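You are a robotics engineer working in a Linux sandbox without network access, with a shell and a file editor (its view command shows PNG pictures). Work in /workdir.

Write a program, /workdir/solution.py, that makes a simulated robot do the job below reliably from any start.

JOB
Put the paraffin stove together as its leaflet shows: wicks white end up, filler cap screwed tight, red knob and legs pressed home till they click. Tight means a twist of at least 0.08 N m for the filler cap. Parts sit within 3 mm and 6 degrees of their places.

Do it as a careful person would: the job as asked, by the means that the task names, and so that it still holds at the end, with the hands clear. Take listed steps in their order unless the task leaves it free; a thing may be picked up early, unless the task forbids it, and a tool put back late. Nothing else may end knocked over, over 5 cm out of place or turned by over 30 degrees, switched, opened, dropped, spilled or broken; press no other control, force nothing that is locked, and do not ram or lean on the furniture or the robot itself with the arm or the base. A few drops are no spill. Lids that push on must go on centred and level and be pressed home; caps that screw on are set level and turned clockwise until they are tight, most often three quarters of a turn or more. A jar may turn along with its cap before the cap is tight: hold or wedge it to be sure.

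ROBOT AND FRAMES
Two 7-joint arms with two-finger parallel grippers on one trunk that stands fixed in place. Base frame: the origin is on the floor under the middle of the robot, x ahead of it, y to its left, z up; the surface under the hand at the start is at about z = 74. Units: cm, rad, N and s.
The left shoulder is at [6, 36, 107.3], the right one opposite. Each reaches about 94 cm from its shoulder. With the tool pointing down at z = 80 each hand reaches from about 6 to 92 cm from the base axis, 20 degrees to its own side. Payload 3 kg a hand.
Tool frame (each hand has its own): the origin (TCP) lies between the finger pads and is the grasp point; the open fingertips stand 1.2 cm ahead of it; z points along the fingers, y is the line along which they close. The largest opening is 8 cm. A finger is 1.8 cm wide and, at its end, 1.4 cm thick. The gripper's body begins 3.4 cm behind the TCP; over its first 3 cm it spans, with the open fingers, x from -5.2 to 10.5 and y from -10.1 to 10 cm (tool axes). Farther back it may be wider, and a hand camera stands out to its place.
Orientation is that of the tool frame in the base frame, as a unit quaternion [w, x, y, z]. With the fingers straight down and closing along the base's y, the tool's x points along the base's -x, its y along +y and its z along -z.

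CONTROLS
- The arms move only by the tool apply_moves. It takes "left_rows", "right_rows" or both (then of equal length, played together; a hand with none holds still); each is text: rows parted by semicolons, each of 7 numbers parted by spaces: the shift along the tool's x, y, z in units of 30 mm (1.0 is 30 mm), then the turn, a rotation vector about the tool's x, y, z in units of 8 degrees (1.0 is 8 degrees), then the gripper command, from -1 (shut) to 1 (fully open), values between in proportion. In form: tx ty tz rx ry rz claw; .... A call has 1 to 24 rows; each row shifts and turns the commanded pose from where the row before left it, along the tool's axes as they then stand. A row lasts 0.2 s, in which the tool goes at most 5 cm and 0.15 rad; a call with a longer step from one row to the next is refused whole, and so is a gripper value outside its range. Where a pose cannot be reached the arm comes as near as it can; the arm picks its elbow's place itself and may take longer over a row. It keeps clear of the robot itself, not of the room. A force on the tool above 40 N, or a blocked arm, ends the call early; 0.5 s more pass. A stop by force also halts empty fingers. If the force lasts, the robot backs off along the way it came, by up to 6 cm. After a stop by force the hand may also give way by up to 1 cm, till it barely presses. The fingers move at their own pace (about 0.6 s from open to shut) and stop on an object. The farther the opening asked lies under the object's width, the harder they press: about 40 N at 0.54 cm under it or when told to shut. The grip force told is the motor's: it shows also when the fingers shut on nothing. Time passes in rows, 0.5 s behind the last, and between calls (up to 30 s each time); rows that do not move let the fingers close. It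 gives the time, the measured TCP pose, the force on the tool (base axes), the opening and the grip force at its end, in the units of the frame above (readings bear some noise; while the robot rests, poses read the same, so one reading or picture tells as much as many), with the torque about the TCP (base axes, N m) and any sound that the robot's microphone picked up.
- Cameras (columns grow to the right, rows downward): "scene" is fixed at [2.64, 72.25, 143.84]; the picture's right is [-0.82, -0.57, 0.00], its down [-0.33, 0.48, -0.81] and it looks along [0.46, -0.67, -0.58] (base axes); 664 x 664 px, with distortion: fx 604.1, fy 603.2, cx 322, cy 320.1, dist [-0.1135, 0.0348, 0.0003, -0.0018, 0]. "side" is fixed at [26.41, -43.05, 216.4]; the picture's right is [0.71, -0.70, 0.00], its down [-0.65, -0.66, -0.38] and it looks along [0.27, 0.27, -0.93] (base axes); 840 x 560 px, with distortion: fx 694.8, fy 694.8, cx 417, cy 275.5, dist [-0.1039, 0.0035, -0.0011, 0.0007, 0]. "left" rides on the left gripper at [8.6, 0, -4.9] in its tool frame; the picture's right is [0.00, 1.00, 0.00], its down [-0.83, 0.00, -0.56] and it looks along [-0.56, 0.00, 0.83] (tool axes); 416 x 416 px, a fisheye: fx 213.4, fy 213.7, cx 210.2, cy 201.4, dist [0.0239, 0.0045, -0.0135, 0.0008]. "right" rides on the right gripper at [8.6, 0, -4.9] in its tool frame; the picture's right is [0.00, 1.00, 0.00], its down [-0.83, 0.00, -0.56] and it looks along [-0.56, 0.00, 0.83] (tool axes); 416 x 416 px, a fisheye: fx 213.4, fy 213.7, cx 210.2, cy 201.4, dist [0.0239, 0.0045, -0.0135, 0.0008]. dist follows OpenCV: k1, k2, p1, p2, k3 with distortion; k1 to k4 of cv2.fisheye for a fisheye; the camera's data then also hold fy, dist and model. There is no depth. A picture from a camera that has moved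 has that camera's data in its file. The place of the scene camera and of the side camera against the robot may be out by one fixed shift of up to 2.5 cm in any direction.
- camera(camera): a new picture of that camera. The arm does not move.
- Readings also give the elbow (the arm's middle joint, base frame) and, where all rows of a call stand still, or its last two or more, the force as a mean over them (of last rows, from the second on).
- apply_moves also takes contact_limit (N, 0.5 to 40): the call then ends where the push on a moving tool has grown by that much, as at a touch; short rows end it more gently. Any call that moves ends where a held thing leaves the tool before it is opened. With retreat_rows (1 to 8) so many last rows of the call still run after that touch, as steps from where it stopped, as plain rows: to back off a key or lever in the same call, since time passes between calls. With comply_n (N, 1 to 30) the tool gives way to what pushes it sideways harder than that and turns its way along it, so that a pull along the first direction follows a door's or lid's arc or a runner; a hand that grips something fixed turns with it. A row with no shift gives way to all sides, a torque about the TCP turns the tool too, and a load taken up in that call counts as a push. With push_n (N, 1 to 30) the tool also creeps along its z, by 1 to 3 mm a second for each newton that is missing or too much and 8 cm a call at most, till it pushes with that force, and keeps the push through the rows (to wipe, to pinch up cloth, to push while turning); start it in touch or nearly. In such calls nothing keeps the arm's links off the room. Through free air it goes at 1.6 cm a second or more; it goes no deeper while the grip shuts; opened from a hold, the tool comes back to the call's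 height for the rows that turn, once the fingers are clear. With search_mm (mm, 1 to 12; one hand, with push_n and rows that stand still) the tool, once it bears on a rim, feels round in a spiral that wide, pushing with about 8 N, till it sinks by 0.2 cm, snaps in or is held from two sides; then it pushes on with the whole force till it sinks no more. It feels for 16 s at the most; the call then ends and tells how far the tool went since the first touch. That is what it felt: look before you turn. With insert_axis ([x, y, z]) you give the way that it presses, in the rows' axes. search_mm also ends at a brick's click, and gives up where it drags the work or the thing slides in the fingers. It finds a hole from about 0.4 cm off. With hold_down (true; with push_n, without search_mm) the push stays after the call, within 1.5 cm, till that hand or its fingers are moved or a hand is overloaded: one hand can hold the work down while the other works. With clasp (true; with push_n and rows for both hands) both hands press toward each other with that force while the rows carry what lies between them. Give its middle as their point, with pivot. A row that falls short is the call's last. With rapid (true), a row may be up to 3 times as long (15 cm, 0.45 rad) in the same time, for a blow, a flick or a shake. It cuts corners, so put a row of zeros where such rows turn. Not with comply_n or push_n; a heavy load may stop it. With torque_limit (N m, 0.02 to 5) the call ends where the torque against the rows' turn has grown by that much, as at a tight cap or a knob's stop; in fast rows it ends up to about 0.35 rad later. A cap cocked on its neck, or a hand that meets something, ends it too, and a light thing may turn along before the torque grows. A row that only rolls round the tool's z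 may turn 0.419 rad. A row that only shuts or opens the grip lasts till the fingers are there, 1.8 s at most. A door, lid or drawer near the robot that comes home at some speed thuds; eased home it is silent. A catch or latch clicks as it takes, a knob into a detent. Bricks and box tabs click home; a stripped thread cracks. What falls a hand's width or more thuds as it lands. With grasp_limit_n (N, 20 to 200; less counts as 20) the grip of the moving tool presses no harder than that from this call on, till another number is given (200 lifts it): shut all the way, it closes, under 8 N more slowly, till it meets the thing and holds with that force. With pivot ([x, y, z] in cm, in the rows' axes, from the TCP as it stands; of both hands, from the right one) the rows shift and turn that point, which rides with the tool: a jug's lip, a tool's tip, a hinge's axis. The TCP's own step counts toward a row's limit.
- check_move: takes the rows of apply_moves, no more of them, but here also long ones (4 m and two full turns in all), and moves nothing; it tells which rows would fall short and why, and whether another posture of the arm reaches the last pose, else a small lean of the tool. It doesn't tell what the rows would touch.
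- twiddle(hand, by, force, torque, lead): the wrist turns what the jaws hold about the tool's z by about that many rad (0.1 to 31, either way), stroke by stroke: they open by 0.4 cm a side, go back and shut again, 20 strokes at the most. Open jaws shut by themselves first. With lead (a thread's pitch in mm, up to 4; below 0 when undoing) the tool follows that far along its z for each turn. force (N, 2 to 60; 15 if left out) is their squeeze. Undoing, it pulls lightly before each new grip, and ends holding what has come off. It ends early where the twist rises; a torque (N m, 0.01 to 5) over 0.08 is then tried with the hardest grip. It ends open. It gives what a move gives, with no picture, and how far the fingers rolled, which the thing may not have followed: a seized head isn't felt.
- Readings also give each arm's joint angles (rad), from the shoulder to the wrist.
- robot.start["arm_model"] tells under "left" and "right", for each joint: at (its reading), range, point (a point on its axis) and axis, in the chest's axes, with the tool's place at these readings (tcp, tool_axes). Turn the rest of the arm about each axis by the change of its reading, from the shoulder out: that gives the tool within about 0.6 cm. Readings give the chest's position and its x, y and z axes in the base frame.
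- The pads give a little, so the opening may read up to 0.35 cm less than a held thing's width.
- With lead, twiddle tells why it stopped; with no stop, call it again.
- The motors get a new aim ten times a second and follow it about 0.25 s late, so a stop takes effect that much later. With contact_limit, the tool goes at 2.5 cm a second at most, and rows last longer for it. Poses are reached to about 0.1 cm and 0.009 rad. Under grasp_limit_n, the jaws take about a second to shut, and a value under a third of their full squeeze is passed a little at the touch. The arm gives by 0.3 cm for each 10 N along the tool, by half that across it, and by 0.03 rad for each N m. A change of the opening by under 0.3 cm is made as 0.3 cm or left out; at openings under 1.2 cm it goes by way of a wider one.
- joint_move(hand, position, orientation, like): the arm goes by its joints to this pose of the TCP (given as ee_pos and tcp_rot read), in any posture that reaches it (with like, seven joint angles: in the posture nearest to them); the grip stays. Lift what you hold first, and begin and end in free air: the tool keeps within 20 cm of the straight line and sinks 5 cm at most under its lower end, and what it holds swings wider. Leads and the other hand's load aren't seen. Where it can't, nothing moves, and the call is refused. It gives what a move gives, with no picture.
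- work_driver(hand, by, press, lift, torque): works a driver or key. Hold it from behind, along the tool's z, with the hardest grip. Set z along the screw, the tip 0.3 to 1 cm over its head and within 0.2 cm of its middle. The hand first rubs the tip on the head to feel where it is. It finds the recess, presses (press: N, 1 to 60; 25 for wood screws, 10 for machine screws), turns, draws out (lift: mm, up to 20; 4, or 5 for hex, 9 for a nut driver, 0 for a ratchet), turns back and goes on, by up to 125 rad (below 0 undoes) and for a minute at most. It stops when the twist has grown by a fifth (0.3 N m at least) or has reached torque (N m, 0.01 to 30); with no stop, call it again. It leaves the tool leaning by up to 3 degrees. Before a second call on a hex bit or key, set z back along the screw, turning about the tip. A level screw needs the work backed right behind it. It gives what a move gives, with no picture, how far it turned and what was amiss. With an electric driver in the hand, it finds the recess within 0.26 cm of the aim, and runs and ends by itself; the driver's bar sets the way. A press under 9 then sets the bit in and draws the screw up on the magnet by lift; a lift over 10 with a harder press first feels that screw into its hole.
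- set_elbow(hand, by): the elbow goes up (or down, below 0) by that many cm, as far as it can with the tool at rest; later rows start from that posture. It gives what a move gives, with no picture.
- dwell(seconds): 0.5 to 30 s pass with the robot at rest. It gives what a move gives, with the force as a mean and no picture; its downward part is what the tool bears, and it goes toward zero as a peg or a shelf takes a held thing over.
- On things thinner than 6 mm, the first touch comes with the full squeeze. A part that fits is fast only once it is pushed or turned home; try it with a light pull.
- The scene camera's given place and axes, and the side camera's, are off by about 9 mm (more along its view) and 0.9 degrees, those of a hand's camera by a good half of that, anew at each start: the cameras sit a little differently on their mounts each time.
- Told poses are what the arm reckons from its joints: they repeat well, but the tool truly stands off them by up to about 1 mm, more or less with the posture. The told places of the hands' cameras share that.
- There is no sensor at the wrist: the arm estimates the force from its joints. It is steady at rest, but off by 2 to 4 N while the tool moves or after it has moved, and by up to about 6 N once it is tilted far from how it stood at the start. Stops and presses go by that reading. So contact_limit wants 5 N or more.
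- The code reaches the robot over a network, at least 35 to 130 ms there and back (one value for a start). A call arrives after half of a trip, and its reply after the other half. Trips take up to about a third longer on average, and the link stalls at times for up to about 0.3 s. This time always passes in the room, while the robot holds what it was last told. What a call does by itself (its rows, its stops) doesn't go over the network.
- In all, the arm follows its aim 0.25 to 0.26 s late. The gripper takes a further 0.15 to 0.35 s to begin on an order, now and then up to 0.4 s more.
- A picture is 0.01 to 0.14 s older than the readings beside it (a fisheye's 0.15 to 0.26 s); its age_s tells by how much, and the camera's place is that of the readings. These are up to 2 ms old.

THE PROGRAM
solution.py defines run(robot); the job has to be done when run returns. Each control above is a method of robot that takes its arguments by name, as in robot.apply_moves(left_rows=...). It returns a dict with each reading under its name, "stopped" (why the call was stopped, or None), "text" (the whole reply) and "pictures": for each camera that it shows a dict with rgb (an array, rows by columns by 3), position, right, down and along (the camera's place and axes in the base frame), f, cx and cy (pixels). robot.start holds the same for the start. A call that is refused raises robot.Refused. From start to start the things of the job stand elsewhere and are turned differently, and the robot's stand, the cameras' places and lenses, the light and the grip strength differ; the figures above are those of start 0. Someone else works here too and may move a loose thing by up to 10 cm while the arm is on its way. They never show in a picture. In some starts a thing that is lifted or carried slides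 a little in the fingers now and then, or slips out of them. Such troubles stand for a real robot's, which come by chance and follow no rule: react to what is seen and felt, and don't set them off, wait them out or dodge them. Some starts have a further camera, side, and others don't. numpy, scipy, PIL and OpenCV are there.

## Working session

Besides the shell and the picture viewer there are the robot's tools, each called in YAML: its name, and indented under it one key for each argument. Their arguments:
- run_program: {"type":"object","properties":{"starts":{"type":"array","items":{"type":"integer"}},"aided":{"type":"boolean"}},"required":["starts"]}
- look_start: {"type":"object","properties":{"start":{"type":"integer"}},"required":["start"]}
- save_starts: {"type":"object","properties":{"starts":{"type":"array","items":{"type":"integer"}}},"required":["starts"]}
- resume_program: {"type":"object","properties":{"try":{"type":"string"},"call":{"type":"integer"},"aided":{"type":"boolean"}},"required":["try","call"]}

Start 0 reads:
time_s: 0.0
left_ee_pos: [50.78, 28.74, 110.33]
left_tcp_rot: [0.0, 0.0, 1.0, 0.0]
left_ft_force: [0.0, 0.0, 0.0]
left_torque: [0.0, 0.0, 0.0]
left_opening: 7.99
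left_grip_force: 0.0
left_joint angles: [0.054, -0.309, 0.098, 2.318, 0.033, 1.133, 0.134]
left_elbow: [4.2, 35.31, 139.9]
right_ee_pos: [53.87, -15.34, 103.91]
right_tcp_rot: [-0.001, 0.001, 1.0, 0.001]
right_ft_force: [0.0, 0.0, 0.0]
right_torque: [0.0, 0.0, 0.0]
right_opening: 7.99
right_grip_force: 0.1
right_joint angles: [0.33, -0.044, 0.075, 2.206, 0.005, 0.981, 0.405]
right_elbow: [12.31, -33.2, 139.19]
chest position: [0.01, -0.0, 107.31]
chest axes: [[1.0, 0.0004, 0.0], [-0.0004, 1.0, 0.0], [0.0, 0.0, 1.0]]
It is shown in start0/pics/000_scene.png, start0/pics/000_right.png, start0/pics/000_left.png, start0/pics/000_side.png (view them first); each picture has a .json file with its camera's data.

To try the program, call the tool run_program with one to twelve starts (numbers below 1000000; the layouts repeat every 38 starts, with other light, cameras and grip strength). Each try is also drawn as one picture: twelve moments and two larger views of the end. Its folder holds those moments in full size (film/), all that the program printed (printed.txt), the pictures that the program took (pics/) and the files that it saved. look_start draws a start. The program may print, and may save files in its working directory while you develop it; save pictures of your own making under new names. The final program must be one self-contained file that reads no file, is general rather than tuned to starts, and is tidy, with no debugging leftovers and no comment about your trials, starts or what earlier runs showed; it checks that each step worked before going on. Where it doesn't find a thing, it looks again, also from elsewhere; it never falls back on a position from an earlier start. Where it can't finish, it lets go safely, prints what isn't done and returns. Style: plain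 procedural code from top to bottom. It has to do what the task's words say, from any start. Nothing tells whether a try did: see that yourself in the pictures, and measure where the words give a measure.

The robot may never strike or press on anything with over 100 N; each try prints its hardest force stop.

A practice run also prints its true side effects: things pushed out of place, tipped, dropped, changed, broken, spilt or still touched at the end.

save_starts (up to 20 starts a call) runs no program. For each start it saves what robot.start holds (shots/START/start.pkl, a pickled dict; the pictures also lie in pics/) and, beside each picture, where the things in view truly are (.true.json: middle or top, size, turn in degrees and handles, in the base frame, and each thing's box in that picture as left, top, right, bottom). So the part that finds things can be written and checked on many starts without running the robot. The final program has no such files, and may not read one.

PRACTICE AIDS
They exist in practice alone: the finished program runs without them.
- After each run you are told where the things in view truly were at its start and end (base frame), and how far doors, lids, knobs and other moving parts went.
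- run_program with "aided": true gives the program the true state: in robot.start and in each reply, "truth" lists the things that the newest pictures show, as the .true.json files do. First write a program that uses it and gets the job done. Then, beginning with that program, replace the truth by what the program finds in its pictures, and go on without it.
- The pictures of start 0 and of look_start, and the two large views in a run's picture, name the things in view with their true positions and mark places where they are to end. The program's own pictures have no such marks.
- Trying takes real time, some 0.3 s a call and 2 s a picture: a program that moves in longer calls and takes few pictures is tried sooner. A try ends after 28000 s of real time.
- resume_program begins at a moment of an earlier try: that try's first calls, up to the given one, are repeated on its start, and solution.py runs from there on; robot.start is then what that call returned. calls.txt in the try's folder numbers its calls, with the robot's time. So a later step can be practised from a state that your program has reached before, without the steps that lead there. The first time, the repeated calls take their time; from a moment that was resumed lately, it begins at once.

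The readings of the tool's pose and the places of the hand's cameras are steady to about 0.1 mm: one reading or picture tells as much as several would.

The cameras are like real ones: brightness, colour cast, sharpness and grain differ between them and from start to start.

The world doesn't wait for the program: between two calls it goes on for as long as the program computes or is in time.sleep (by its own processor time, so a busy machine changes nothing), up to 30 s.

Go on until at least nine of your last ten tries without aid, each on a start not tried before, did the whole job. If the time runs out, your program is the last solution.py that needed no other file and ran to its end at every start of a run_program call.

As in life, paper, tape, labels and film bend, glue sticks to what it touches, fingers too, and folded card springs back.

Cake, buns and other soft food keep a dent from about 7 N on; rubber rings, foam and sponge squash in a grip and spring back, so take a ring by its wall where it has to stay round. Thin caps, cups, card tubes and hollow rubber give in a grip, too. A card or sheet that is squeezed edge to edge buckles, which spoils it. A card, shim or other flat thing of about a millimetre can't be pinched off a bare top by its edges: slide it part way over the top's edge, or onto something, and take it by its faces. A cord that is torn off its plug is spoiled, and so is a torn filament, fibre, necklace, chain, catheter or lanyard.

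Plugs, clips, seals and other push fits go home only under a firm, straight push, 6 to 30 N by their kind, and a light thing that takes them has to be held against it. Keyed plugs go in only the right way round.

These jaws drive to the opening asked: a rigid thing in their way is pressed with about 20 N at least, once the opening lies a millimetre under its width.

```bash
cd /workdir; ls -laR . | head -50; cat start0/pics/*.json; nproc; free -g; python3 -c "import cv2, scipy, numpy; print(cv2.__version__, scipy.__version__, numpy.__version__)"
```

```text
.:
total 16
drwxr-xr-x  4 agent agent 4096 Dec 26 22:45 .
drwxr-xr-x 22 root  root  4096 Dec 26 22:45 ..
drwxr-xr-x  2 agent agent 4096 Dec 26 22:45 pics
drwxr-xr-x  3 agent agent 4096 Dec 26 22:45 start0

./pics:
total 8
drwxr-xr-x 2 agent agent 4096 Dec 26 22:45 .
drwxr-xr-x 4 agent agent 4096 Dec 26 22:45 ..

./start0:
total 12
drwxr-xr-x 3 agent agent 4096 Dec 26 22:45 .
drwxr-xr-x 4 agent agent 4096 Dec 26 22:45 ..
drwxr-xr-x 2 agent agent 4096 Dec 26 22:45 pics

./start0/pics:
total 1780
drwxr-xr-x 2 agent agent   4096 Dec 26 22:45 .
drwxr-xr-x 3 agent agent   4096 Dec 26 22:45 ..
-rw-r--r-- 1 agent agent    266 Jan  1  1970 000_left.json
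-rw-r--r-- 1 agent agent 220176 Jan  1  1970 000_left.png
-rw-r--r-- 1 agent agent    269 Jan  1  1970 000_right.json
-rw-r--r-- 1 agent agent 254471 Jan  1  1970 000_right.png
-rw-r--r-- 1 agent agent    273 Jan  1  1970 000_scene.json
-rw-r--r-- 1 agent agent 633751 Jan  1  1970 000_scene.png
-rw-r--r-- 1 agent agent    275 Jan  1  1970 000_side.json
-rw-r--r-- 1 agent agent 681974 Jan  1  1970 000_side.png
{"position": [42.17, 28.71, 115.2], "right": [-0.0013, 1.0, -0.0008], "down": [0.8263, 0.0015, 0.5632], "along": [0.5632, 0.0, -0.8263], "f": 213.4, "cx": 210.2, "cy": 201.4, "fy": 213.7, "dist": [0.0239, 0.0045, -0.0135, 0.0008], "model": "fisheye", "age_s": 0.238}{"position": [45.31, -15.34, 108.75], "right": [0.0006, 1.0, -0.0], "down": [0.8275, -0.0004, 0.5614], "along": [0.5614, -0.0003, -0.8275], "f": 213.4, "cx": 210.2, "cy": 201.4, "fy": 213.7, "dist": [0.0239, 0.0045, -0.0135, 0.0008], "model": "fisheye", "age_s": 0.219}{"position": [2.64, 72.25, 143.84], "right": [-0.822, -0.5694, 0.0], "down": [-0.333, 0.4807, -0.8112], "along": [0.4619, -0.6669, -0.5847], "f": 604.1, "cx": 322.0, "cy": 320.1, "fy": 603.2, "dist": [-0.1135, 0.0348, 0.0003, -0.0018, 0], "model": "radial", "age_s": 0.033}{"position": [26.41, -43.05, 216.4], "right": [0.7108, -0.7034, 0.0], "down": [-0.6515, -0.6583, -0.3769], "along": [0.2651, 0.2679, -0.9262], "f": 694.8, "cx": 417.0, "cy": 275.5, "fy": 694.8, "dist": [-0.1039, 0.0035, -0.0011, 0.0007, 0], "model": "radial", "age_s": 0.041}2
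               total        used        free      shared  buff/cache   available
Mem:               3           0           3           0           0           3
Swap:              0           0           0
4.12.0 1.16.1 2.3.5
```

View /workdir/start0/pics/000_scene.png

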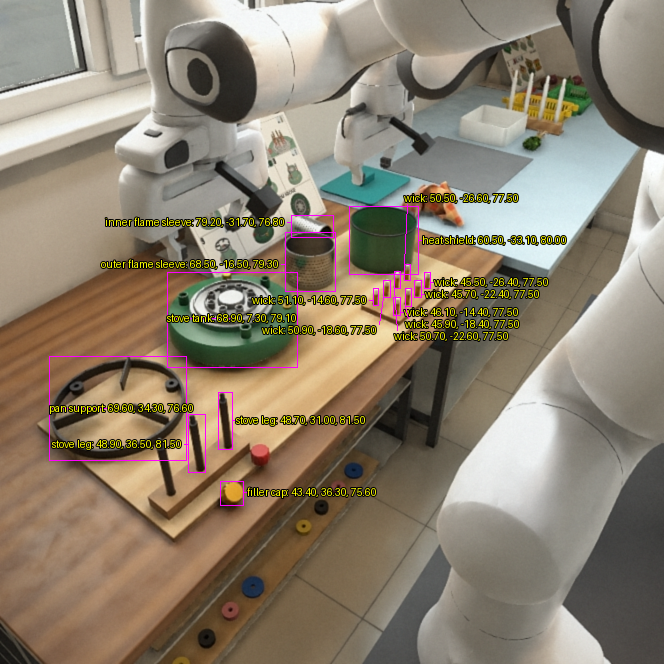

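View /workdir/start0/pics/000_right.png

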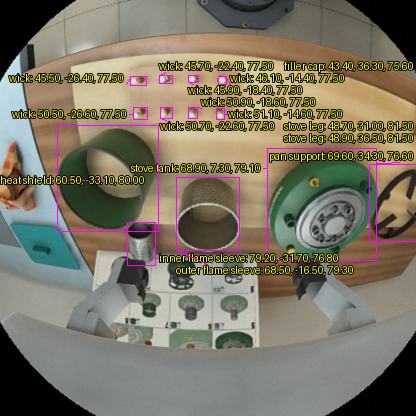

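View /workdir/start0/pics/000_left.png

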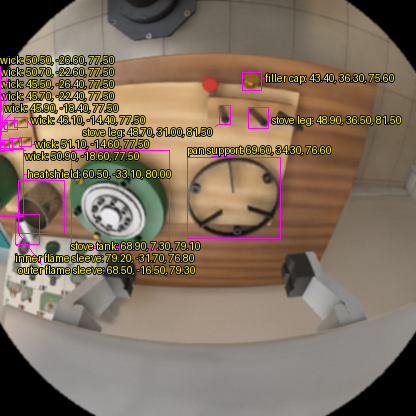

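View /workdir/start0/pics/000_side.png

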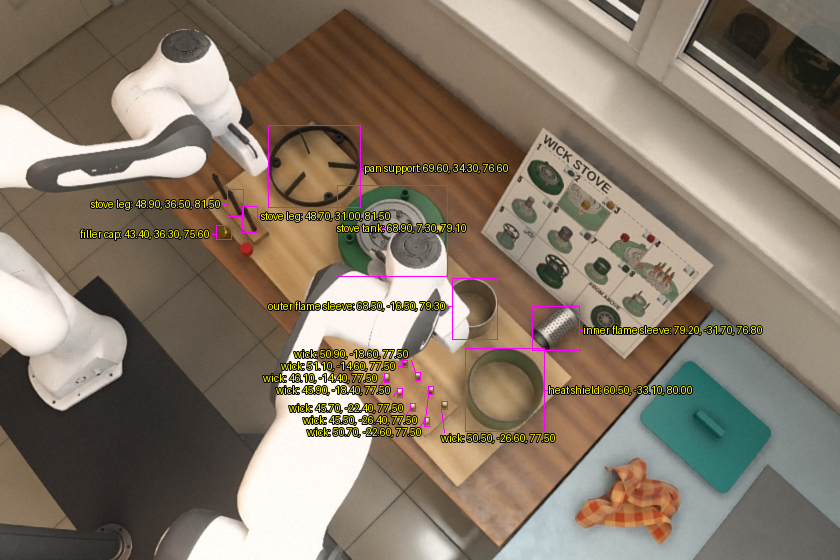

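save_starts:
  starts: [0,1,2,3,4,5,6,7,8,9,10,11,12,13,14,15,16,17,18,19]

```text
shots/0: start.pkl, pics/000_scene.true.json, pics/000_right.true.json, pics/000_left.true.json, pics/000_side.true.json
shots/1: start.pkl, pics/000_scene.true.json, pics/000_right.true.json, pics/000_left.true.json, pics/000_side.true.json
shots/2: start.pkl, pics/000_scene.true.json, pics/000_right.true.json, pics/000_left.true.json, pics/000_side.true.json
shots/3: start.pkl, pics/000_scene.true.json, pics/000_right.true.json, pics/000_left.true.json, pics/000_side.true.json
shots/4: start.pkl, pics/000_scene.true.json, pics/000_right.true.json, pics/000_left.true.json, pics/000_side.true.json
shots/5: start.pkl, pics/000_scene.true.json, pics/000_right.true.json, pics/000_left.true.json, pics/000_side.true.json
shots/6: start.pkl, pics/000_scene.true.json, pics/000_right.true.json, pics/000_left.true.json, pics/000_side.true.json
shots/7: start.pkl, pics/000_scene.true.json, pics/000_right.true.json, pics/000_left.true.json, pics/000_side.true.json
shots/8: start.pkl, pics/000_scene.true.json, pics/000_right.true.json, pics/000_left.true.json, pics/000_side.true.json
shots/9: start.pkl, pics/000_scene.true.json, pics/000_right.true.json, pics/000_left.true.json, pics/000_side.true.json
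shots/10: start.pkl, pics/000_scene.true.json, pics/000_right.true.json, pics/000_left.true.json, pics/000_side.true.json
shots/11: start.pkl, pics/000_scene.true.json, pics/000_right.true.json, pics/000_left.true.json, pics/000_side.true.json
shots/12: start.pkl, pics/000_scene.true.json, pics/000_right.true.json, pics/000_left.true.json, pics/000_side.true.json
shots/13: start.pkl, pics/000_scene.true.json, pics/000_right.true.json, pics/000_left.true.json, pics/000_side.true.json
shots/14: start.pkl, pics/000_scene.true.json, pics/000_right.true.json, pics/000_left.true.json, pics/000_side.true.json
shots/15: start.pkl, pics/000_scene.true.json, pics/000_right.true.json, pics/000_left.true.json, pics/000_side.true.json
shots/16: start.pkl, pics/000_scene.true.json, pics/000_right.true.json, pics/000_left.true.json, pics/000_side.true.json
shots/17: start.pkl, pics/000_scene.true.json, pics/000_right.true.json, pics/000_left.true.json, pics/000_side.true.json
shots/18: start.pkl, pics/000_scene.true.json, pics/000_right.true.json, pics/000_left.true.json, pics/000_side.true.json
shots/19: start.pkl, pics/000_scene.true.json, pics/000_right.true.json, pics/000_left.true.json, pics/000_side.true.json
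```

save_starts:
  starts: [20,21,22,23,24,25,26,27,28,29,30,31,32,33,34,35,36,37]

```text
shots/20: start.pkl, pics/000_scene.true.json, pics/000_right.true.json, pics/000_left.true.json, pics/000_side.true.json
shots/21: start.pkl, pics/000_scene.true.json, pics/000_right.true.json, pics/000_left.true.json, pics/000_side.true.json
shots/22: start.pkl, pics/000_scene.true.json, pics/000_right.true.json, pics/000_left.true.json, pics/000_side.true.json
shots/23: start.pkl, pics/000_scene.true.json, pics/000_right.true.json, pics/000_left.true.json, pics/000_side.true.json
shots/24: start.pkl, pics/000_scene.true.json, pics/000_right.true.json, pics/000_left.true.json, pics/000_side.true.json
shots/25: start.pkl, pics/000_scene.true.json, pics/000_right.true.json, pics/000_left.true.json, pics/000_side.true.json
shots/26: start.pkl, pics/000_scene.true.json, pics/000_right.true.json, pics/000_left.true.json, pics/000_side.true.json
shots/27: start.pkl, pics/000_scene.true.json, pics/000_right.true.json, pics/000_left.true.json, pics/000_side.true.json
shots/28: start.pkl, pics/000_scene.true.json, pics/000_right.true.json, pics/000_left.true.json, pics/000_side.true.json
shots/29: start.pkl, pics/000_scene.true.json, pics/000_right.true.json, pics/000_left.true.json, pics/000_side.true.json
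shots/30: start.pkl, pics/000_scene.true.json, pics/000_right.true.json, pics/000_left.true.json, pics/000_side.true.json
shots/31: start.pkl, pics/000_scene.true.json, pics/000_right.true.json, pics/000_left.true.json, pics/000_side.true.json
shots/32: start.pkl, pics/000_scene.true.json, pics/000_right.true.json, pics/000_left.true.json, pics/000_side.true.json
shots/33: start.pkl, pics/000_scene.true.json, pics/000_right.true.json, pics/000_left.true.json, pics/000_side.true.json
shots/34: start.pkl, pics/000_scene.true.json, pics/000_right.true.json, pics/000_left.true.json, pics/000_side.true.json
shots/35: start.pkl, pics/000_scene.true.json, pics/000_right.true.json, pics/000_left.true.json, pics/000_side.true.json
shots/36: start.pkl, pics/000_scene.true.json, pics/000_right.true.json, pics/000_left.true.json, pics/000_side.true.json
shots/37: start.pkl, pics/000_scene.true.json, pics/000_right.true.json, pics/000_left.true.json, pics/000_side.true.json
```

```bash
cd /workdir; ls shots/0 shots/0/pics; cat shots/0/pics/000_scene.true.json; echo; python3 -c "
import pickle
d=pickle.load(open('shots/0/start.pkl','rb'))
for k,v in d.items():
    if k=='pictures':
        for c,p in v.items(): print(c,{a:(b.shape if a=='rgb' else b) for a,b in p.items()})
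    else: print(k,repr(v))
"
```

```text
shots/0:
pics
start.pkl

shots/0/pics:
000_left.json
000_left.png
000_left.true.json
000_right.json
000_right.png
000_right.true.json
000_scene.json
000_scene.png
000_scene.true.json
000_side.json
000_side.png
000_side.true.json
{"time_s": 0.0, "things": [{"name": "stove tank", "centre": [68.9, 7.3, 79.1], "size": [24.0, 24.0, 7.8], "yaw": -3.0, "tilt": 0, "foot_top_z": [75.2, 83.0], "box": [167, 272, 297, 367]}, {"name": "wick", "centre": [46.1, -14.4, 77.5], "size": [1.0, 1.0, 4.7], "yaw": -93.0, "tilt": 0, "foot_top_z": [75.2, 79.9], "box": [393, 297, 400, 315]}, {"name": "wick", "centre": [45.9, -18.4, 77.5], "size": [1.0, 1.0, 4.7], "yaw": -93.0, "tilt": 0, "foot_top_z": [75.2, 79.9], "box": [405, 288, 411, 306]}, {"name": "wick", "centre": [45.7, -22.4, 77.5], "size": [1.0, 1.0, 4.7], "yaw": -93.0, "tilt": 0, "foot_top_z": [75.2, 79.9], "box": [414, 280, 421, 297]}, {"name": "wick", "centre": [45.5, -26.4, 77.5], "size": [1.0, 1.0, 4.7], "yaw": -93.0, "tilt": 0, "foot_top_z": [75.2, 79.9], "box": [424, 272, 430, 288]}, {"name": "wick", "centre": [51.1, -14.6, 77.5], "size": [1.0, 1.0, 4.7], "yaw": -93.0, "tilt": 0, "foot_top_z": [75.2, 79.9], "box": [373, 288, 378, 305]}, {"name": "wick", "centre": [50.9, -18.6, 77.5], "size": [1.0, 1.0, 4.7], "yaw": -93.0, "tilt": 0, "foot_top_z": [75.2, 79.9], "box": [383, 280, 390, 297]}, {"name": "wick", "centre": [50.7, -22.6, 77.5], "size": [1.0, 1.0, 4.7], "yaw": -93.0, "tilt": 0, "foot_top_z": [75.2, 79.9], "box": [394, 271, 400, 288]}, {"name": "heat shield", "centre": [60.5, -33.1, 80.0], "size": [14.8, 14.8, 9.5], "yaw": -178.0, "tilt": 0, "foot_top_z": [75.2, 84.7], "box": [349, 206, 418, 274]}, {"name": "wick", "centre": [50.5, -26.6, 77.5], "size": [1.0, 1.0, 4.7], "yaw": -93.0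, "tilt": 0, "foot_top_z": [75.2, 79.9], "box": [404, 264, 410, 280]}, {"name": "inner flame sleeve", "centre": [79.2, -31.7, 76.8], "size": [5.7, 5.6, 8.6], "yaw": -96.0, "tilt": 90, "foot_top_z": [72.9, 80.7], "box": [291, 215, 333, 237]}, {"name": "outer flame sleeve", "centre": [68.5, -16.5, 79.3], "size": [10.6, 10.5, 8.2], "yaw": -93.0, "tilt": 0, "foot_top_z": [75.2, 83.4], "box": [285, 232, 335, 291]}, {"name": "pan support", "centre": [69.6, 34.3, 76.6], "size": [21.3, 21.3, 2.8], "yaw": -21.0, "tilt": 0, "foot_top_z": [75.2, 78.0], "box": [49, 356, 186, 460]}, {"name": "stove leg", "centre": [48.9, 36.5, 81.5], "size": [1.2, 1.2, 12.6], "yaw": -93.0, "tilt": 0, "foot_top_z": [75.2, 87.8], "box": [188, 414, 205, 472]}, {"name": "stove leg", "centre": [48.7, 31.0, 81.5], "size": [1.2, 1.2, 12.6], "yaw": -93.0, "tilt": 0, "foot_top_z": [75.2, 87.8], "box": [218, 392, 232, 449]}, {"name": "filler cap", "centre": [43.4, 36.3, 75.6], "size": [3.0, 2.9, 1.8], "yaw": 132.0, "tilt": 35, "foot_top_z": [73.6, 77.5], "box": [220, 481, 243, 505]}]}
stopped None
text 'time_s: 0.0\nleft_ee_pos: [50.78, 28.74, 110.33]\nleft_tcp_rot: [0.0, 0.0, 1.0, 0.0]\nleft_ft_force: [0.0, 0.0, 0.0]\nleft_torque: [0.0, 0.0, 0.0]\nleft_opening: 7.99\nleft_grip_force: 0.0\nleft_joint angles: [0.054, -0.309, 0.098, 2.318, 0.033, 1.133, 0.134]\nleft_elbow: [4.2, 35.31, 139.9]\nright_ee_pos: [53.87, -15.34, 103.91]\nright_tcp_rot: [-0.001, 0.001, 1.0, 0.001]\nright_ft_force: [0.0, 0.0, 0.0]\nright_torque: [0.0, 0.0, 0.0]\nright_opening: 7.99\nright_grip_force: 0.1\nright_joint angles: [0.33, -0.044, 0.075, 2.206, 0.005, 0.981, 0.405]\nright_elbow: [12.31, -33.2, 139.19]\nchest position: [0.01, -0.0, 107.31]\nchest axes: [[1.0, 0.0004, 0.0], [-0.0004, 1.0, 0.0], [0.0, 0.0, 1.0]]'
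time_s 0.0
left_ee_pos [50.78, 28.74, 110.33]
left_tcp_rot [0.0, 0.0, 1.0, 0.0]
left_ft_force [0.0, 0.0, 0.0]
left_torque [0.0, 0.0, 0.0]
left_opening 7.99
left_grip_force 0.0
left_joint angles [0.054, -0.309, 0.098, 2.318, 0.033, 1.133, 0.134]
left_elbow [4.2, 35.31, 139.9]
right_ee_pos [53.87, -15.34, 103.91]
right_tcp_rot [-0.001, 0.001, 1.0, 0.001]
right_ft_force [0.0, 0.0, 0.0]
right_torque [0.0, 0.0, 0.0]
right_opening 7.99
right_grip_force 0.1
right_joint angles [0.33, -0.044, 0.075, 2.206, 0.005, 0.981, 0.405]
right_elbow [12.31, -33.2, 139.19]
chest position [0.01, -0.0, 107.31]
chest axes [[1.0, 0.0004, 0.0], [-0.0004, 1.0, 0.0], [0.0, 0.0, 1.0]]
scene {'position': array([  2.64,  72.25, 143.84]), 'right': array([-0.822 , -0.5694,  0.    ]), 'down': array([-0.333 ,  0.4807, -0.8112]), 'along': array([ 0.4619, -0.6669, -0.5847]), 'f': 604.1, 'cx': 322.0, 'cy': 320.1, 'fy': 603.2, 'dist': array([-0.1135,  0.0348,  0.0003, -0.0018,  0.    ]), 'model': 'radial', 'age_s': 0.033, 'rgb': (664, 664, 3)}
right {'position': array([ 45.31, -15.34, 108.75]), 'right': array([ 6.e-04,  1.e+00, -0.e+00]), 'down': array([ 8.275e-01, -4.000e-04,  5.614e-01]), 'along': array([ 5.614e-01, -3.000e-04, -8.275e-01]), 'f': 213.4, 'cx': 210.2, 'cy': 201.4, 'fy': 213.7, 'dist': array([ 0.0239,  0.0045, -0.0135,  0.0008]), 'model': 'fisheye', 'age_s': 0.219, 'rgb': (416, 416, 3)}
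left {'position': array([ 42.17,  28.71, 115.2 ]), 'right': array([-1.3e-03,  1.0e+00, -8.0e-04]), 'down': array([0.8263, 0.0015, 0.5632]), 'along': array([ 0.5632,  0.    , -0.8263]), 'f': 213.4, 'cx': 210.2, 'cy': 201.4, 'fy': 213.7, 'dist': array([ 0.0239,  0.0045, -0.0135,  0.0008]), 'model': 'fisheye', 'age_s': 0.238, 'rgb': (416, 416, 3)}
side {'position': array([ 26.41, -43.05, 216.4 ]), 'right': array([ 0.7108, -0.7034,  0.    ]), 'down': array([-0.6515, -0.6583, -0.3769]), 'along': array([ 0.2651,  0.2679, -0.9262]), 'f': 694.8, 'cx': 417.0, 'cy': 275.5, 'fy': 694.8, 'dist': array([-0.1039,  0.0035, -0.0011,  0.0007,  0.    ]), 'model': 'radial', 'age_s': 0.041, 'rgb': (560, 840, 3)}
arm_model {'left': {'at': [0.05463, -0.30875, 0.09826, 2.31727, 0.03281, 1.13202, 0.13474], 'range': [[-2.86234, 2.86234], [-1.72788, 1.72788], [-2.86234, 2.86234], [0.10472, 3.03687], [-2.86234, 2.86234], [-0.57596, 3.12414], [-3.64774, 2.07694]], 'point': [[6.0, 36.0, 0.0], [6.0, 36.0, 0.0], [-3.59, 36.52, 30.11], [4.18, 35.29, 32.6], [42.06, 29.89, 23.75], [42.06, 29.89, 23.75], [50.78, 28.71, 13.04]], 'axis': [[0.0, 0.0, -1.0], [0.0547, 0.9985, 0.0], [0.3034, -0.0166, -0.9527], [0.1478, 0.9886, 0.0298], [-0.8971, 0.1213, 0.4249], [0.134, 0.991, 0.0001], [0.0002, -0.0001, 1.0]], 'slides': [False, False, False, False, False, False, False], 'tcp': [50.78, 28.71, 3.04], 'tool_axes': [[-1.0, -0.0002, 0.0002], [-0.0002, 1.0, 0.0001], [-0.0002, 0.0001, -1.0]]}, 'right': {'at': [0.33057, -0.04311, 0.07557, 2.20557, 0.00611, 0.9807, 0.40457], 'range': [[-2.86234, 2.86234], [-1.72788, 1.72788], [-2.86234, 2.86234], [0.10472, 3.03687], [-2.86234, 2.86234], [-0.57596, 3.12414], [-3.64774, 2.07694]], 'point': [[6.0, -36.0, 0.0], [6.0, -36.0, 0.0], [4.71, -36.44, 31.57], [12.28, -33.18, 31.93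], [45.81, -18.82, 17.35], [45.81, -18.82, 17.35], [53.88, -15.36, 6.63]], 'axis': [[0.0, 0.0, 1.0], [-0.3245, 0.9459, 0.0], [-0.0407, -0.014, 0.9991], [-0.395, 0.9187, -0.0033], [0.7631, 0.3262, -0.5579], [-0.3919, 0.92, 0.0018], [-0.0023, 0.0009, -1.0]], 'slides': [False, False, False, False, False, False, False], 'tcp': [53.86, -15.35, -3.37], 'tool_axes': [[-1.0, 0.0019, 0.0023], [0.0019, 1.0, 0.0009], [-0.0023, 0.0009, -1.0]]}}
```

```bash
cd /workdir; cat > tab.py <<'E'
import json,glob,pickle
for s in range(38):
    T={}
    for f in sorted(glob.glob(f'shots/{s}/pics/*.true.json')):
        for t in json.load(open(f))['things']:
            T[(t['name'],tuple(t['centre']))]=t
    d=pickle.load(open(f'shots/{s}/start.pkl','rb'))
    print('==',s,list(d['pictures']),d['left_ee_pos'],d['right_ee_pos'])
    w=[t for k,t in T.items() if k[0]=='wick']
    out=[]
    for k,t in sorted(T.items()):
        if k[0]=='wick': continue
        out.append(f"{k[0].replace('flame ','').replace('stove ','')} {t['centre']} y{t['yaw']:.0f} t{t['tilt']}")
    print('  ','; '.join(out))
    print('   wicks',len(w),[(t['centre'][:2],t['tilt']) for t in w if t['tilt']!=0], min(t['centre'] for t in w), max(t['centre'] for t in w))
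E
python3 tab.py
```

```text
== 0 ['scene', 'right', 'left', 'side'] [50.78, 28.74, 110.33] [53.87, -15.34, 103.91]
   filler cap [43.4, 36.3, 75.6] y132 t35; heat shield [60.5, -33.1, 80.0] y-178 t0; inner sleeve [79.2, -31.7, 76.8] y-96 t90; outer sleeve [68.5, -16.5, 79.3] y-93 t0; pan support [69.6, 34.3, 76.6] y-21 t0; leg [48.7, 31.0, 81.5] y-93 t0; leg [48.9, 36.5, 81.5] y-93 t0; tank [68.9, 7.3, 79.1] y-3 t0
   wicks 8 [] [45.5, -26.4, 77.5] [51.1, -14.6, 77.5]
== 1 ['scene', 'right', 'left', 'side'] [53.12, 15.27, 102.29] [59.21, -29.23, 101.9]
   filler cap [49.0, 20.1, 76.1] y-180 t0; heat shield [75.8, -41.7, 79.8] y112 t9; inner sleeve [57.8, -39.2, 79.5] y-105 t0; outer sleeve [82.3, -0.9, 79.0] y158 t10; pan support [68.5, 26.2, 76.6] y-91 t0; leg [52.0, 25.4, 81.5] y-91 t0; leg [52.0, 30.9, 81.5] y-91 t0; tank [60.2, -2.7, 79.1] y-91 t0
   wicks 8 [] [50.9, -32.1, 77.5] [56.0, -20.2, 77.5]
== 2 ['scene', 'right', 'left', 'side'] [48.63, 27.88, 103.87] [61.22, -13.34, 106.38]
   filler cap [53.9, 25.4, 76.1] y-70 t0; heat shield [75.7, -33.7, 79.8] y-55 t9; inner sleeve [53.2, -41.9, 76.8] y-174 t90; outer sleeve [80.4, -3.1, 79.3] y-9 t0; pan support [66.0, 46.0, 76.6] y-80 t0; leg [51.7, 34.2, 81.5] y-90 t0; leg [51.7, 39.7, 81.5] y-90 t0; tank [60.4, 6.3, 79.1] y-90 t0
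   wicks 8 [] [51.5, -11.3, 77.5] [56.6, -15.3, 77.5]
== 3 ['scene', 'right', 'left', 'side'] [62.83, 23.54, 109.52] [60.88, -29.65, 102.02]
   filler cap [49.7, 21.8, 76.1] y65 t0; heat shield [71.8, -38.7, 80.0] y4 t0; inner sleeve [53.0, -39.0, 79.5] y-15 t0; outer sleeve [76.3, -17.9, 79.3] y-86 t0; pan support [75.7, 32.3, 76.6] y-97 t0; leg [50.4, 32.2, 81.5] y-86 t0; leg [50.8, 26.8, 81.5] y-86 t0; tank [61.5, -0.5, 79.1] y-86 t0
   wicks 8 [] [53.8, -18.6, 77.5] [59.8, -30.2, 77.5]
== 4 ['scene', 'right', 'left', 'side'] [57.74, 20.37, 111.72] [50.14, -27.47, 101.77]
   filler cap [47.2, 13.3, 76.1] y-103 t0; heat shield [77.0, -44.0, 79.6] y-166 t7; inner sleeve [50.8, -45.2, 79.5] y-85 t0; outer sleeve [72.4, -22.4, 79.3] y-91 t0; pan support [65.4, 22.6, 76.6] y84 t0; leg [51.1, 24.4, 81.5] y-91 t0; leg [51.1, 29.9, 81.5] y-91 t0; tank [59.1, -3.7, 79.1] y-91 t0
   wicks 8 [] [49.7, -33.1, 77.5] [54.9, -21.2, 77.5]
== 5 ['scene', 'right', 'left', 'side'] [62.23, 26.32, 104.04] [59.26, -24.45, 111.57]
   filler cap [53.1, 24.0, 76.1] y-85 t0; heat shield [64.3, -42.2, 80.0] y22 t0; inner sleeve [49.7, -36.2, 79.5] y-113 t0; outer sleeve [64.0, -23.0, 79.3] y22 t0; pan support [76.1, 30.6, 76.6] y52 t0; leg [51.5, 28.2, 81.5] y-95 t0; leg [52.0, 33.7, 81.5] y-95 t0; tank [69.4, -0.6, 79.1] y176 t0
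   wicks 8 [] [45.6, -29.0, 77.5] [51.7, -17.5, 77.5]
== 6 ['scene', 'right', 'left', 'side'] [47.64, 27.3, 107.99] [53.16, -15.13, 101.63]
   filler cap [41.6, 28.6, 76.1] y-72 t0; heat shield [68.3, -32.4, 79.9] y5 t0; inner sleeve [44.3, -45.2, 76.8] y-176 t90; outer sleeve [70.7, -7.2, 79.3] y87 t0; pan support [63.1, 33.8, 76.6] y-138 t0; leg [43.9, 32.7, 81.5] y-92 t0; leg [44.1, 38.2, 81.5] y-92 t0; tank [51.5, 4.4, 79.1] y-92 t0
   wicks 8 [] [41.6, -24.8, 77.5] [47.0, -13.0, 77.5]
== 7 ['scene', 'right', 'left', 'side'] [44.55, 42.11, 103.28] [51.39, -1.81, 108.31]
   filler cap [44.2, 32.0, 76.1] y-28 t0; heat shield [62.8, -24.2, 80.0] y-44 t0; inner sleeve [47.4, -25.7, 79.5] y93 t0; outer sleeve [62.4, -3.3, 79.3] y172 t0; pan support [63.7, 53.1, 76.6] y-159 t0; leg [44.8, 44.8, 81.5] y-92 t0; leg [45.0, 50.3, 81.5] y-92 t0; tank [52.4, 16.5, 79.1] y-92 t0
   wicks 8 [] [42.4, -12.7, 77.5] [47.8, -0.8, 77.5]
== 8 ['scene', 'right', 'left', 'side'] [53.01, 21.17, 109.19] [57.61, -18.25, 102.92]
   filler cap [43.4, 14.8, 76.1] y41 t0; heat shield [63.2, -37.0, 80.0] y-17 t0; inner sleeve [42.1, -37.7, 79.5] y-158 t0; outer sleeve [76.2, -5.2, 79.1] y-20 t11; pan support [64.1, 38.2, 76.6] y-146 t0; leg [46.8, 26.2, 81.5] y-91 t0; leg [46.9, 31.7, 81.5] y-91 t0; tank [54.7, -1.9, 79.1] y-91 t0
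   wicks 8 [] [45.1, -31.2, 77.5] [50.3, -19.4, 77.5]
== 9 ['scene', 'right', 'left', 'side'] [54.61, 42.75, 107.08] [65.83, -16.39, 109.45]
   filler cap [58.1, 29.4, 76.1] y-107 t0; heat shield [82.5, -22.9, 80.0] y68 t0; inner sleeve [64.4, -37.2, 76.8] y-6 t90; outer sleeve [80.4, -6.5, 79.3] y-92 t0; pan support [85.5, 40.8, 76.6] y-30 t0; leg [60.0, 40.8, 81.5] y-92 t0; leg [60.2, 46.3, 81.5] y-92 t0; tank [67.5, 12.5, 79.1] y-92 t0
   wicks 8 [] [57.5, -16.7, 77.5] [62.9, -4.9, 77.5]
== 10 ['scene', 'right', 'left', 'side'] [59.95, 21.65, 101.93] [57.39, -30.17, 104.63]
   filler cap [44.7, 42.3, 74.9] y32 t0; heat shield [71.6, -44.4, 79.7] y-133 t8; inner sleeve [54.7, -41.2, 79.5] y-43 t0; outer sleeve [58.9, -20.8, 79.3] y2 t0; pan support [63.6, 33.5, 76.6] y140 t0; leg [45.3, 29.1, 81.5] y-88 t0; leg [45.5, 23.6, 81.5] y-88 t0; tank [67.1, 1.1, 79.1] y79 t0
   wicks 8 [] [46.4, -21.9, 77.5] [51.8, -33.7, 77.5]
== 11 ['scene', 'right', 'left', 'side'] [50.85, 34.5, 102.78] [63.23, -18.26, 109.16]
   filler cap [44.0, 32.2, 76.1] y-71 t0; heat shield [56.7, -32.3, 80.0] y-91 t0; inner sleeve [40.8, -39.4, 76.8] y177 t90; outer sleeve [64.0, -12.8, 79.3] y160 t0; pan support [72.0, 41.3, 76.6] y76 t0; leg [46.6, 38.0, 81.5] y-91 t0; leg [46.7, 43.5, 81.5] y-91 t0; tank [54.5, 9.8, 79.1] y-91 t0
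   wicks 8 [] [44.9, -19.5, 77.5] [50.1, -7.6, 77.5]
== 12 ['scene', 'right', 'left', 'side'] [53.34, 35.07, 102.4] [59.83, -13.41, 107.41]
   filler cap [39.7, 27.7, 76.1] y-88 t0; heat shield [66.0, -37.7, 79.8] y40 t8; inner sleeve [48.3, -43.5, 76.8] y3 t90; outer sleeve [72.5, 7.9, 79.1] y15 t12; pan support [55.5, 45.9, 76.6] y3 t0; leg [41.7, 38.4, 81.5] y-88 t0; leg [41.9, 32.9, 81.5] y-88 t0; tank [51.3, 5.2, 79.1] y-88 t0
   wicks 8 [] [42.9, -12.6, 77.5] [48.3, -24.5, 77.5]
== 13 ['scene', 'right', 'left', 'side'] [43.45, 34.47, 104.17] [65.12, -13.24, 111.08]
   filler cap [35.6, 27.0, 76.1] y-120 t0; heat shield [61.8, -32.3, 79.5] y-48 t6; inner sleeve [40.5, -25.1, 79.5] y162 t0; outer sleeve [50.3, -11.5, 79.3] y23 t0; pan support [60.1, 46.3, 76.5] y106 t6; leg [36.5, 38.4, 81.5] y-90 t0; leg [36.6, 43.9, 81.5] y-90 t0; tank [44.9, 10.4, 79.1] y-90 t0
   wicks 8 [] [35.7, -19.1, 77.5] [40.8, -7.1, 77.5]
== 14 ['scene', 'right', 'left', 'side'] [61.25, 31.97, 104.58] [57.23, -19.7, 103.13]
   filler cap [62.5, 47.7, 75.5] y-1 t89; heat shield [77.4, -32.5, 80.0] y-114 t0; inner sleeve [58.7, -36.5, 79.5] y-172 t0; outer sleeve [74.7, -15.2, 79.3] y-90 t0; pan support [68.8, 29.4, 76.6] y-13 t0; leg [52.3, 31.1, 81.5] y-90 t0; leg [52.3, 36.6, 81.5] y-90 t0; tank [61.0, 3.2, 79.1] y-90 t0
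   wicks 8 [] [52.2, -22.4, 77.5] [57.3, -26.4, 77.5]
== 15 ['scene', 'right', 'left', 'side'] [54.93, 33.3, 102.37] [52.19, -19.81, 104.74]
   filler cap [52.2, 39.1, 75.5] y-84 t29; heat shield [84.0, -27.4, 80.0] y-91 t0; inner sleeve [60.3, -35.3, 79.5] y-22 t0; outer sleeve [82.1, -11.5, 79.3] y-88 t0; pan support [80.0, 34.2, 76.6] y-85 t0; leg [58.0, 39.5, 81.5] y-88 t0; leg [58.2, 34.1, 81.5] y-88 t0; tank [67.9, 6.4, 79.1] y-88 t0
   wicks 8 [] [59.6, -11.4, 77.5] [65.1, -23.2, 77.5]
== 16 ['scene', 'right', 'left', 'side'] [60.96, 23.32, 102.34] [56.32, -29.83, 102.67]
   filler cap [54.4, 12.4, 76.1] y-47 t0; heat shield [64.0, -44.5, 79.7] y30 t8; inner sleeve [46.6, -41.1, 79.5] y117 t0; outer sleeve [63.1, -22.4, 79.3] y-93 t0; pan support [64.3, 30.0, 76.6] y-68 t0; leg [43.6, 25.2, 81.5] y-93 t0; leg [43.9, 30.7, 81.5] y-93 t0; tank [50.6, -3.2, 79.1] y-93 t0
   wicks 8 [] [40.0, -32.2, 77.5] [45.6, -20.5, 77.5]
== 17 ['scene', 'right', 'left', 'side'] [61.7, 11.63, 103.01] [44.65, -27.28, 105.95]
   filler cap [57.9, 14.7, 76.1] y23 t0; heat shield [78.1, -50.3, 79.9] y98 t0; inner sleeve [69.8, -34.2, 79.5] y34 t0; outer sleeve [84.5, -31.1, 79.3] y-57 t0; pan support [77.0, 22.9, 76.6] y-178 t0; leg [57.5, 24.2, 81.5] y-89 t0; leg [57.6, 18.7, 81.5] y-89 t0; tank [74.2, -7.5, 79.1] y90 t0
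   wicks 8 [] [57.9, -26.8, 77.5] [63.1, -38.7, 77.5]
== 18 ['scene', 'right', 'left', 'side'] [56.47, 17.93, 107.69] [48.82, -17.55, 103.83]
   filler cap [47.1, 27.6, 76.1] y-100 t0; heat shield [69.6, -42.5, 80.0] y132 t0; inner sleeve [54.8, -37.5, 79.5] y6 t0; outer sleeve [70.9, -20.9, 79.3] y-93 t0; pan support [71.0, 35.3, 76.6] y26 t0; leg [51.4, 26.7, 81.5] y-93 t0; leg [51.7, 32.2, 81.5] y-93 t0; tank [58.4, -1.7, 79.1] y-93 t0
   wicks 8 [] [47.9, -30.7, 77.5] [53.5, -19.0, 77.5]
== 19 ['scene', 'right', 'left', 'side'] [51.32, 24.2, 101.43] [55.98, -19.47, 108.77]
   filler cap [45.3, 46.5, 74.9] y180 t0; heat shield [65.0, -35.8, 80.0] y74 t0; inner sleeve [47.9, -48.1, 76.8] y178 t90; outer sleeve [65.9, -16.8, 79.3] y-91 t0; pan support [65.0, 32.1, 76.6] y30 t0; leg [44.4, 29.9, 81.5] y-91 t0; leg [44.5, 35.4, 81.5] y-91 t0; tank [52.6, 1.8, 79.1] y-91 t0
   wicks 8 [] [43.3, -27.5, 77.5] [48.4, -15.6, 77.5]
== 20 ['scene', 'right', 'left', 'side'] [59.69, 14.83, 111.31] [48.46, -27.86, 111.7]
   filler cap [52.5, 10.0, 75.6] y176 t32; heat shield [77.9, -47.7, 80.0] y-13 t0; inner sleeve [52.2, -48.6, 79.5] y-152 t0; outer sleeve [86.1, -25.8, 79.1] y104 t12; pan support [77.5, 19.8, 76.6] y-76 t0; leg [58.6, 17.9, 81.5] y-93 t0; leg [58.9, 23.3, 81.5] y-93 t0; tank [65.5, -10.6, 79.1] y-93 t0
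   wicks 8 [] [54.9, -39.5, 77.5] [60.5, -27.8, 77.5]
== 21 ['scene', 'right', 'left', 'side'] [56.01, 32.8, 109.84] [62.14, -15.59, 106.16]
   filler cap [49.8, 47.2, 74.9] y108 t0; heat shield [76.5, -34.2, 80.0] y-66 t0; inner sleeve [51.0, -41.8, 79.5] y38 t0; outer sleeve [81.7, -16.4, 79.0] y-93 t11; pan support [67.3, 41.0, 76.6] y110 t0; leg [50.8, 34.4, 81.5] y-90 t0; leg [50.9, 28.9, 81.5] y-90 t0; tank [59.6, 1.0, 79.1] y-90 t0
   wicks 8 [] [50.7, -20.6, 77.5] [55.8, -24.6, 77.5]
== 22 ['scene', 'right', 'left', 'side'] [57.03, 35.29, 108.56] [48.37, -3.77, 104.17]
   filler cap [38.9, 9.2, 76.1] y-91 t0; heat shield [66.3, -30.2, 79.6] y9 t7; inner sleeve [42.5, -30.5, 79.5] y-110 t0; outer sleeve [58.7, -7.1, 79.3] y135 t0; pan support [68.8, 45.9, 76.6] y-105 t0; leg [45.1, 40.3, 81.5] y-94 t0; leg [45.4, 45.7, 81.5] y-94 t0; tank [62.1, 14.8, 79.1] y175 t0
   wicks 8 [] [40.5, -17.1, 77.5] [46.3, -5.4, 77.5]
== 23 ['scene', 'right', 'left', 'side'] [57.3, 23.1, 110.29] [62.82, -26.15, 107.28]
   filler cap [70.7, 16.9, 76.1] y-40 t0; heat shield [78.9, -45.4, 80.0] y-175 t0; inner sleeve [63.6, -53.8, 76.8] y-174 t90; outer sleeve [71.5, -27.1, 79.3] y18 t0; pan support [71.9, 34.9, 76.6] y-150 t0; leg [53.2, 28.6, 81.5] y-87 t0; leg [53.5, 23.2, 81.5] y-87 t0; tank [67.7, -1.8, 79.1] y84 t0
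   wicks 8 [] [55.7, -22.3, 77.5] [61.4, -34.0, 77.5]
== 24 ['scene', 'right', 'left', 'side'] [55.92, 26.44, 107.8] [50.82, -22.37, 107.59]
   filler cap [60.6, 26.4, 76.1] y-142 t0; heat shield [76.1, -34.4, 80.0] y-104 t0; inner sleeve [51.8, -33.3, 79.5] y120 t0; outer sleeve [78.6, -16.2, 79.3] y-93 t0; pan support [79.9, 36.4, 76.6] y-152 t0; leg [58.8, 31.3, 81.5] y-93 t0; leg [59.1, 36.7, 81.5] y-93 t0; tank [66.0, 2.9, 79.1] y-93 t0
   wicks 8 [] [55.6, -26.2, 77.5] [61.2, -14.4, 77.5]
== 25 ['scene', 'right', 'left', 'side'] [57.02, 39.89, 110.66] [65.01, -10.67, 109.08]
   filler cap [47.7, 47.6, 75.5] y-53 t30; heat shield [67.3, -29.1, 80.0] y92 t0; inner sleeve [44.4, -26.0, 79.5] y99 t0; outer sleeve [71.2, -11.3, 79.3] y-94 t0; pan support [72.4, 38.2, 76.6] y-59 t0; leg [52.7, 36.7, 81.5] y-94 t0; leg [53.1, 42.2, 81.5] y-94 t0; tank [59.1, 8.2, 79.1] y-94 t0
   wicks 8 [] [47.9, -20.6, 77.5] [53.8, -9.0, 77.5]
== 26 ['scene', 'right', 'left', 'side'] [58.53, 33.59, 107.69] [52.35, -10.77, 112.23]
   filler cap [54.5, 24.4, 76.1] y-12 t0; heat shield [71.4, -34.0, 79.6] y-166 t7; inner sleeve [47.9, -41.6, 76.8] y5 t90; outer sleeve [76.1, -16.0, 79.1] y-104 t12; pan support [61.5, 42.0, 76.6] y89 t0; leg [45.7, 35.2, 81.5] y-90 t0; leg [45.7, 40.7, 81.5] y-90 t0; tank [54.5, 7.3, 79.1] y-90 t0
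   wicks 8 [] [45.6, -14.3, 77.5] [50.7, -18.3, 77.5]
== 27 ['scene', 'right', 'left', 'side'] [50.46, 24.61, 106.94] [62.4, -21.09, 109.84]
   filler cap [53.2, 24.0, 75.5] y-71 t33; heat shield [82.3, -43.6, 79.5] y2 t6; inner sleeve [61.2, -39.0, 79.5] y-41 t0; outer sleeve [72.9, -24.2, 79.3] y-168 t0; pan support [81.2, 31.9, 76.6] y-53 t0; leg [59.1, 27.7, 81.5] y-93 t0; leg [59.4, 33.2, 81.5] y-93 t0; tank [66.0, -0.7, 79.1] y-93 t0
   wicks 8 [] [55.4, -29.7, 77.5] [61.1, -18.0, 77.5]
== 28 ['scene', 'right', 'left', 'side'] [50.38, 26.33, 105.47] [55.61, -23.39, 101.33]
   filler cap [54.7, 20.2, 76.1] y115 t0; heat shield [75.5, -37.6, 79.8] y165 t9; inner sleeve [54.5, -36.5, 79.5] y-128 t0; outer sleeve [82.0, -4.0, 79.0] y80 t11; pan support [72.4, 39.2, 76.6] y-122 t0; leg [52.0, 30.0, 81.5] y-91 t0; leg [52.1, 35.5, 81.5] y-91 t0; tank [60.2, 1.9, 79.1] y-91 t0
   wicks 8 [] [50.9, -27.5, 77.5] [56.0, -15.5, 77.5]
== 29 ['scene', 'right', 'left', 'side'] [48.03, 26.08, 108.01] [55.82, -19.76, 105.0]
   filler cap [40.6, 9.7, 76.1] y79 t0; heat shield [64.6, -39.9, 79.7] y25 t8; inner sleeve [45.9, -35.0, 79.5] y-96 t0; outer sleeve [63.1, -17.5, 79.3] y-92 t0; pan support [61.9, 39.6, 76.6] y171 t0; leg [42.4, 29.6, 81.5] y-92 t0; leg [42.6, 35.1, 81.5] y-92 t0; tank [58.4, 2.4, 79.1] y-88 t0
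   wicks 8 [] [40.3, -27.9, 77.5] [45.7, -16.0, 77.5]
== 30 ['scene', 'right', 'left', 'side'] [60.45, 35.1, 102.66] [50.36, -12.9, 105.37]
   filler cap [40.9, 43.1, 75.6] y85 t33; heat shield [67.4, -24.7, 80.0] y77 t0; inner sleeve [52.8, -30.8, 79.5] y-34 t0; outer sleeve [76.7, -6.7, 79.1] y70 t12; pan support [68.2, 31.5, 76.6] y-6 t0; leg [46.5, 34.3, 81.5] y-90 t0; leg [46.5, 39.8, 81.5] y-90 t0; tank [55.2, 6.3, 79.1] y-90 t0
   wicks 8 [] [46.2, -11.2, 77.5] [51.3, -15.2, 77.5]
== 31 ['scene', 'right', 'left', 'side'] [51.6, 20.93, 110.94] [57.61, -23.51, 108.81]
   filler cap [44.0, 27.7, 76.1] y102 t0; heat shield [64.1, -46.0, 80.0] y-150 t0; inner sleeve [41.4, -45.2, 79.5] y-46 t0; outer sleeve [77.7, 3.2, 79.0] y-77 t10; pan support [61.9, 29.4, 76.6] y93 t0; leg [48.0, 23.2, 81.5] y-93 t0; leg [48.3, 28.6, 81.5] y-93 t0; tank [55.1, -5.2, 79.1] y-93 t0
   wicks 8 [] [44.7, -34.3, 77.5] [50.3, -22.5, 77.5]
== 32 ['scene', 'right', 'left', 'side'] [61.26, 26.44, 108.25] [62.2, -28.59, 109.45]
   filler cap [48.6, 17.6, 75.5] y-177 t31; heat shield [76.1, -42.3, 79.8] y30 t9; inner sleeve [57.1, -40.5, 79.5] y-112 t0; outer sleeve [74.7, -21.6, 79.3] y-92 t0; pan support [72.6, 34.1, 76.6] y62 t0; leg [54.7, 25.8, 81.5] y-92 t0; leg [54.9, 31.3, 81.5] y-92 t0; tank [71.9, -0.7, 79.1] y-7 t0
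   wicks 8 [] [51.8, -31.6, 77.5] [57.3, -19.8, 77.5]
== 33 ['scene', 'right', 'left', 'side'] [56.93, 20.67, 105.89] [48.34, -22.91, 110.77]
   filler cap [38.4, 15.6, 75.5] y-64 t30; heat shield [61.8, -42.9, 80.0] y64 t0; inner sleeve [38.2, -40.4, 79.5] y137 t0; outer sleeve [69.5, -23.2, 79.3] y64 t0; pan support [61.7, 32.3, 76.6] y88 t0; leg [44.8, 27.6, 81.5] y-93 t0; leg [45.1, 33.1, 81.5] y-93 t0; tank [51.7, -0.8, 79.1] y-93 t0
   wicks 8 [] [41.1, -29.8, 77.5] [46.7, -18.1, 77.5]
== 34 ['scene', 'right', 'left', 'side'] [60.68, 30.8, 110.54] [63.99, -22.46, 108.3]
   filler cap [63.6, 34.6, 76.1] y91 t0; heat shield [76.0, -32.1, 80.0] y159 t0; inner sleeve [56.7, -31.3, 79.5] y-111 t0; outer sleeve [85.5, -11.9, 79.3] y-86 t0; pan support [81.5, 40.2, 76.6] y51 t0; leg [57.0, 40.3, 81.5] y-88 t0; leg [57.2, 34.8, 81.5] y-88 t0; tank [66.8, 7.2, 79.1] y-88 t0
   wicks 8 [] [58.5, -10.6, 77.5] [64.0, -22.4, 77.5]
== 35 ['scene', 'right', 'left', 'side'] [51.83, 21.8, 104.59] [56.61, -18.88, 101.91]
   filler cap [48.6, 21.4, 76.1] y166 t0; heat shield [62.1, -38.8, 79.7] y3 t8; inner sleeve [40.0, -29.3, 79.5] y-31 t0; outer sleeve [69.1, -18.1, 79.3] y-144 t0; pan support [65.3, 32.9, 76.6] y99 t0; leg [41.3, 34.1, 81.5] y-90 t0; leg [41.4, 39.6, 81.5] y-90 t0; tank [49.7, 6.1, 79.1] y-90 t0
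   wicks 8 [] [40.6, -23.4, 77.5] [45.7, -11.4, 77.5]
== 36 ['scene', 'right', 'left', 'side'] [56.08, 20.8, 107.95] [58.75, -31.01, 108.6]
   filler cap [37.3, 19.2, 75.5] y-64 t29; heat shield [67.8, -43.9, 79.8] y72 t8; inner sleeve [45.1, -35.7, 79.5] y159 t0; outer sleeve [59.7, -20.6, 79.3] y60 t0; pan support [67.2, 29.3, 76.6] y-159 t0; leg [42.2, 32.8, 81.5] y-86 t0; leg [42.5, 27.3, 81.5] y-86 t0; tank [52.9, -0.1, 79.1] y-86 t0
   wicks 8 [] [45.0, -18.1, 77.5] [50.8, -29.8, 77.5]
== 37 ['scene', 'right', 'left', 'side'] [48.02, 6.84, 104.57] [48.13, -35.65, 103.81]
   filler cap [46.3, 8.7, 75.5] y20 t33; heat shield [76.2, -50.1, 79.7] y70 t8; inner sleeve [50.5, -51.2, 79.5] y-92 t0; outer sleeve [82.6, -1.8, 79.0] y-77 t10; pan support [76.8, 20.2, 76.6] y-176 t0; leg [51.9, 17.6, 81.5] y-90 t0; leg [51.9, 23.1, 81.5] y-90 t0; tank [60.4, -10.4, 79.1] y-90 t0
   wicks 8 [] [51.3, -39.9, 77.5] [56.3, -27.9, 77.5]
```

```bash
cd /workdir; python3 -c "
import cv2
im=cv2.imread('shots/0/pics/000_side.png')
c=im[110:370,470:730]
cv2.imwrite('pics/v.png',cv2.resize(c,None,fx=4,fy=4,interpolation=cv2.INTER_CUBIC))
"
```

```text
(no output)
```

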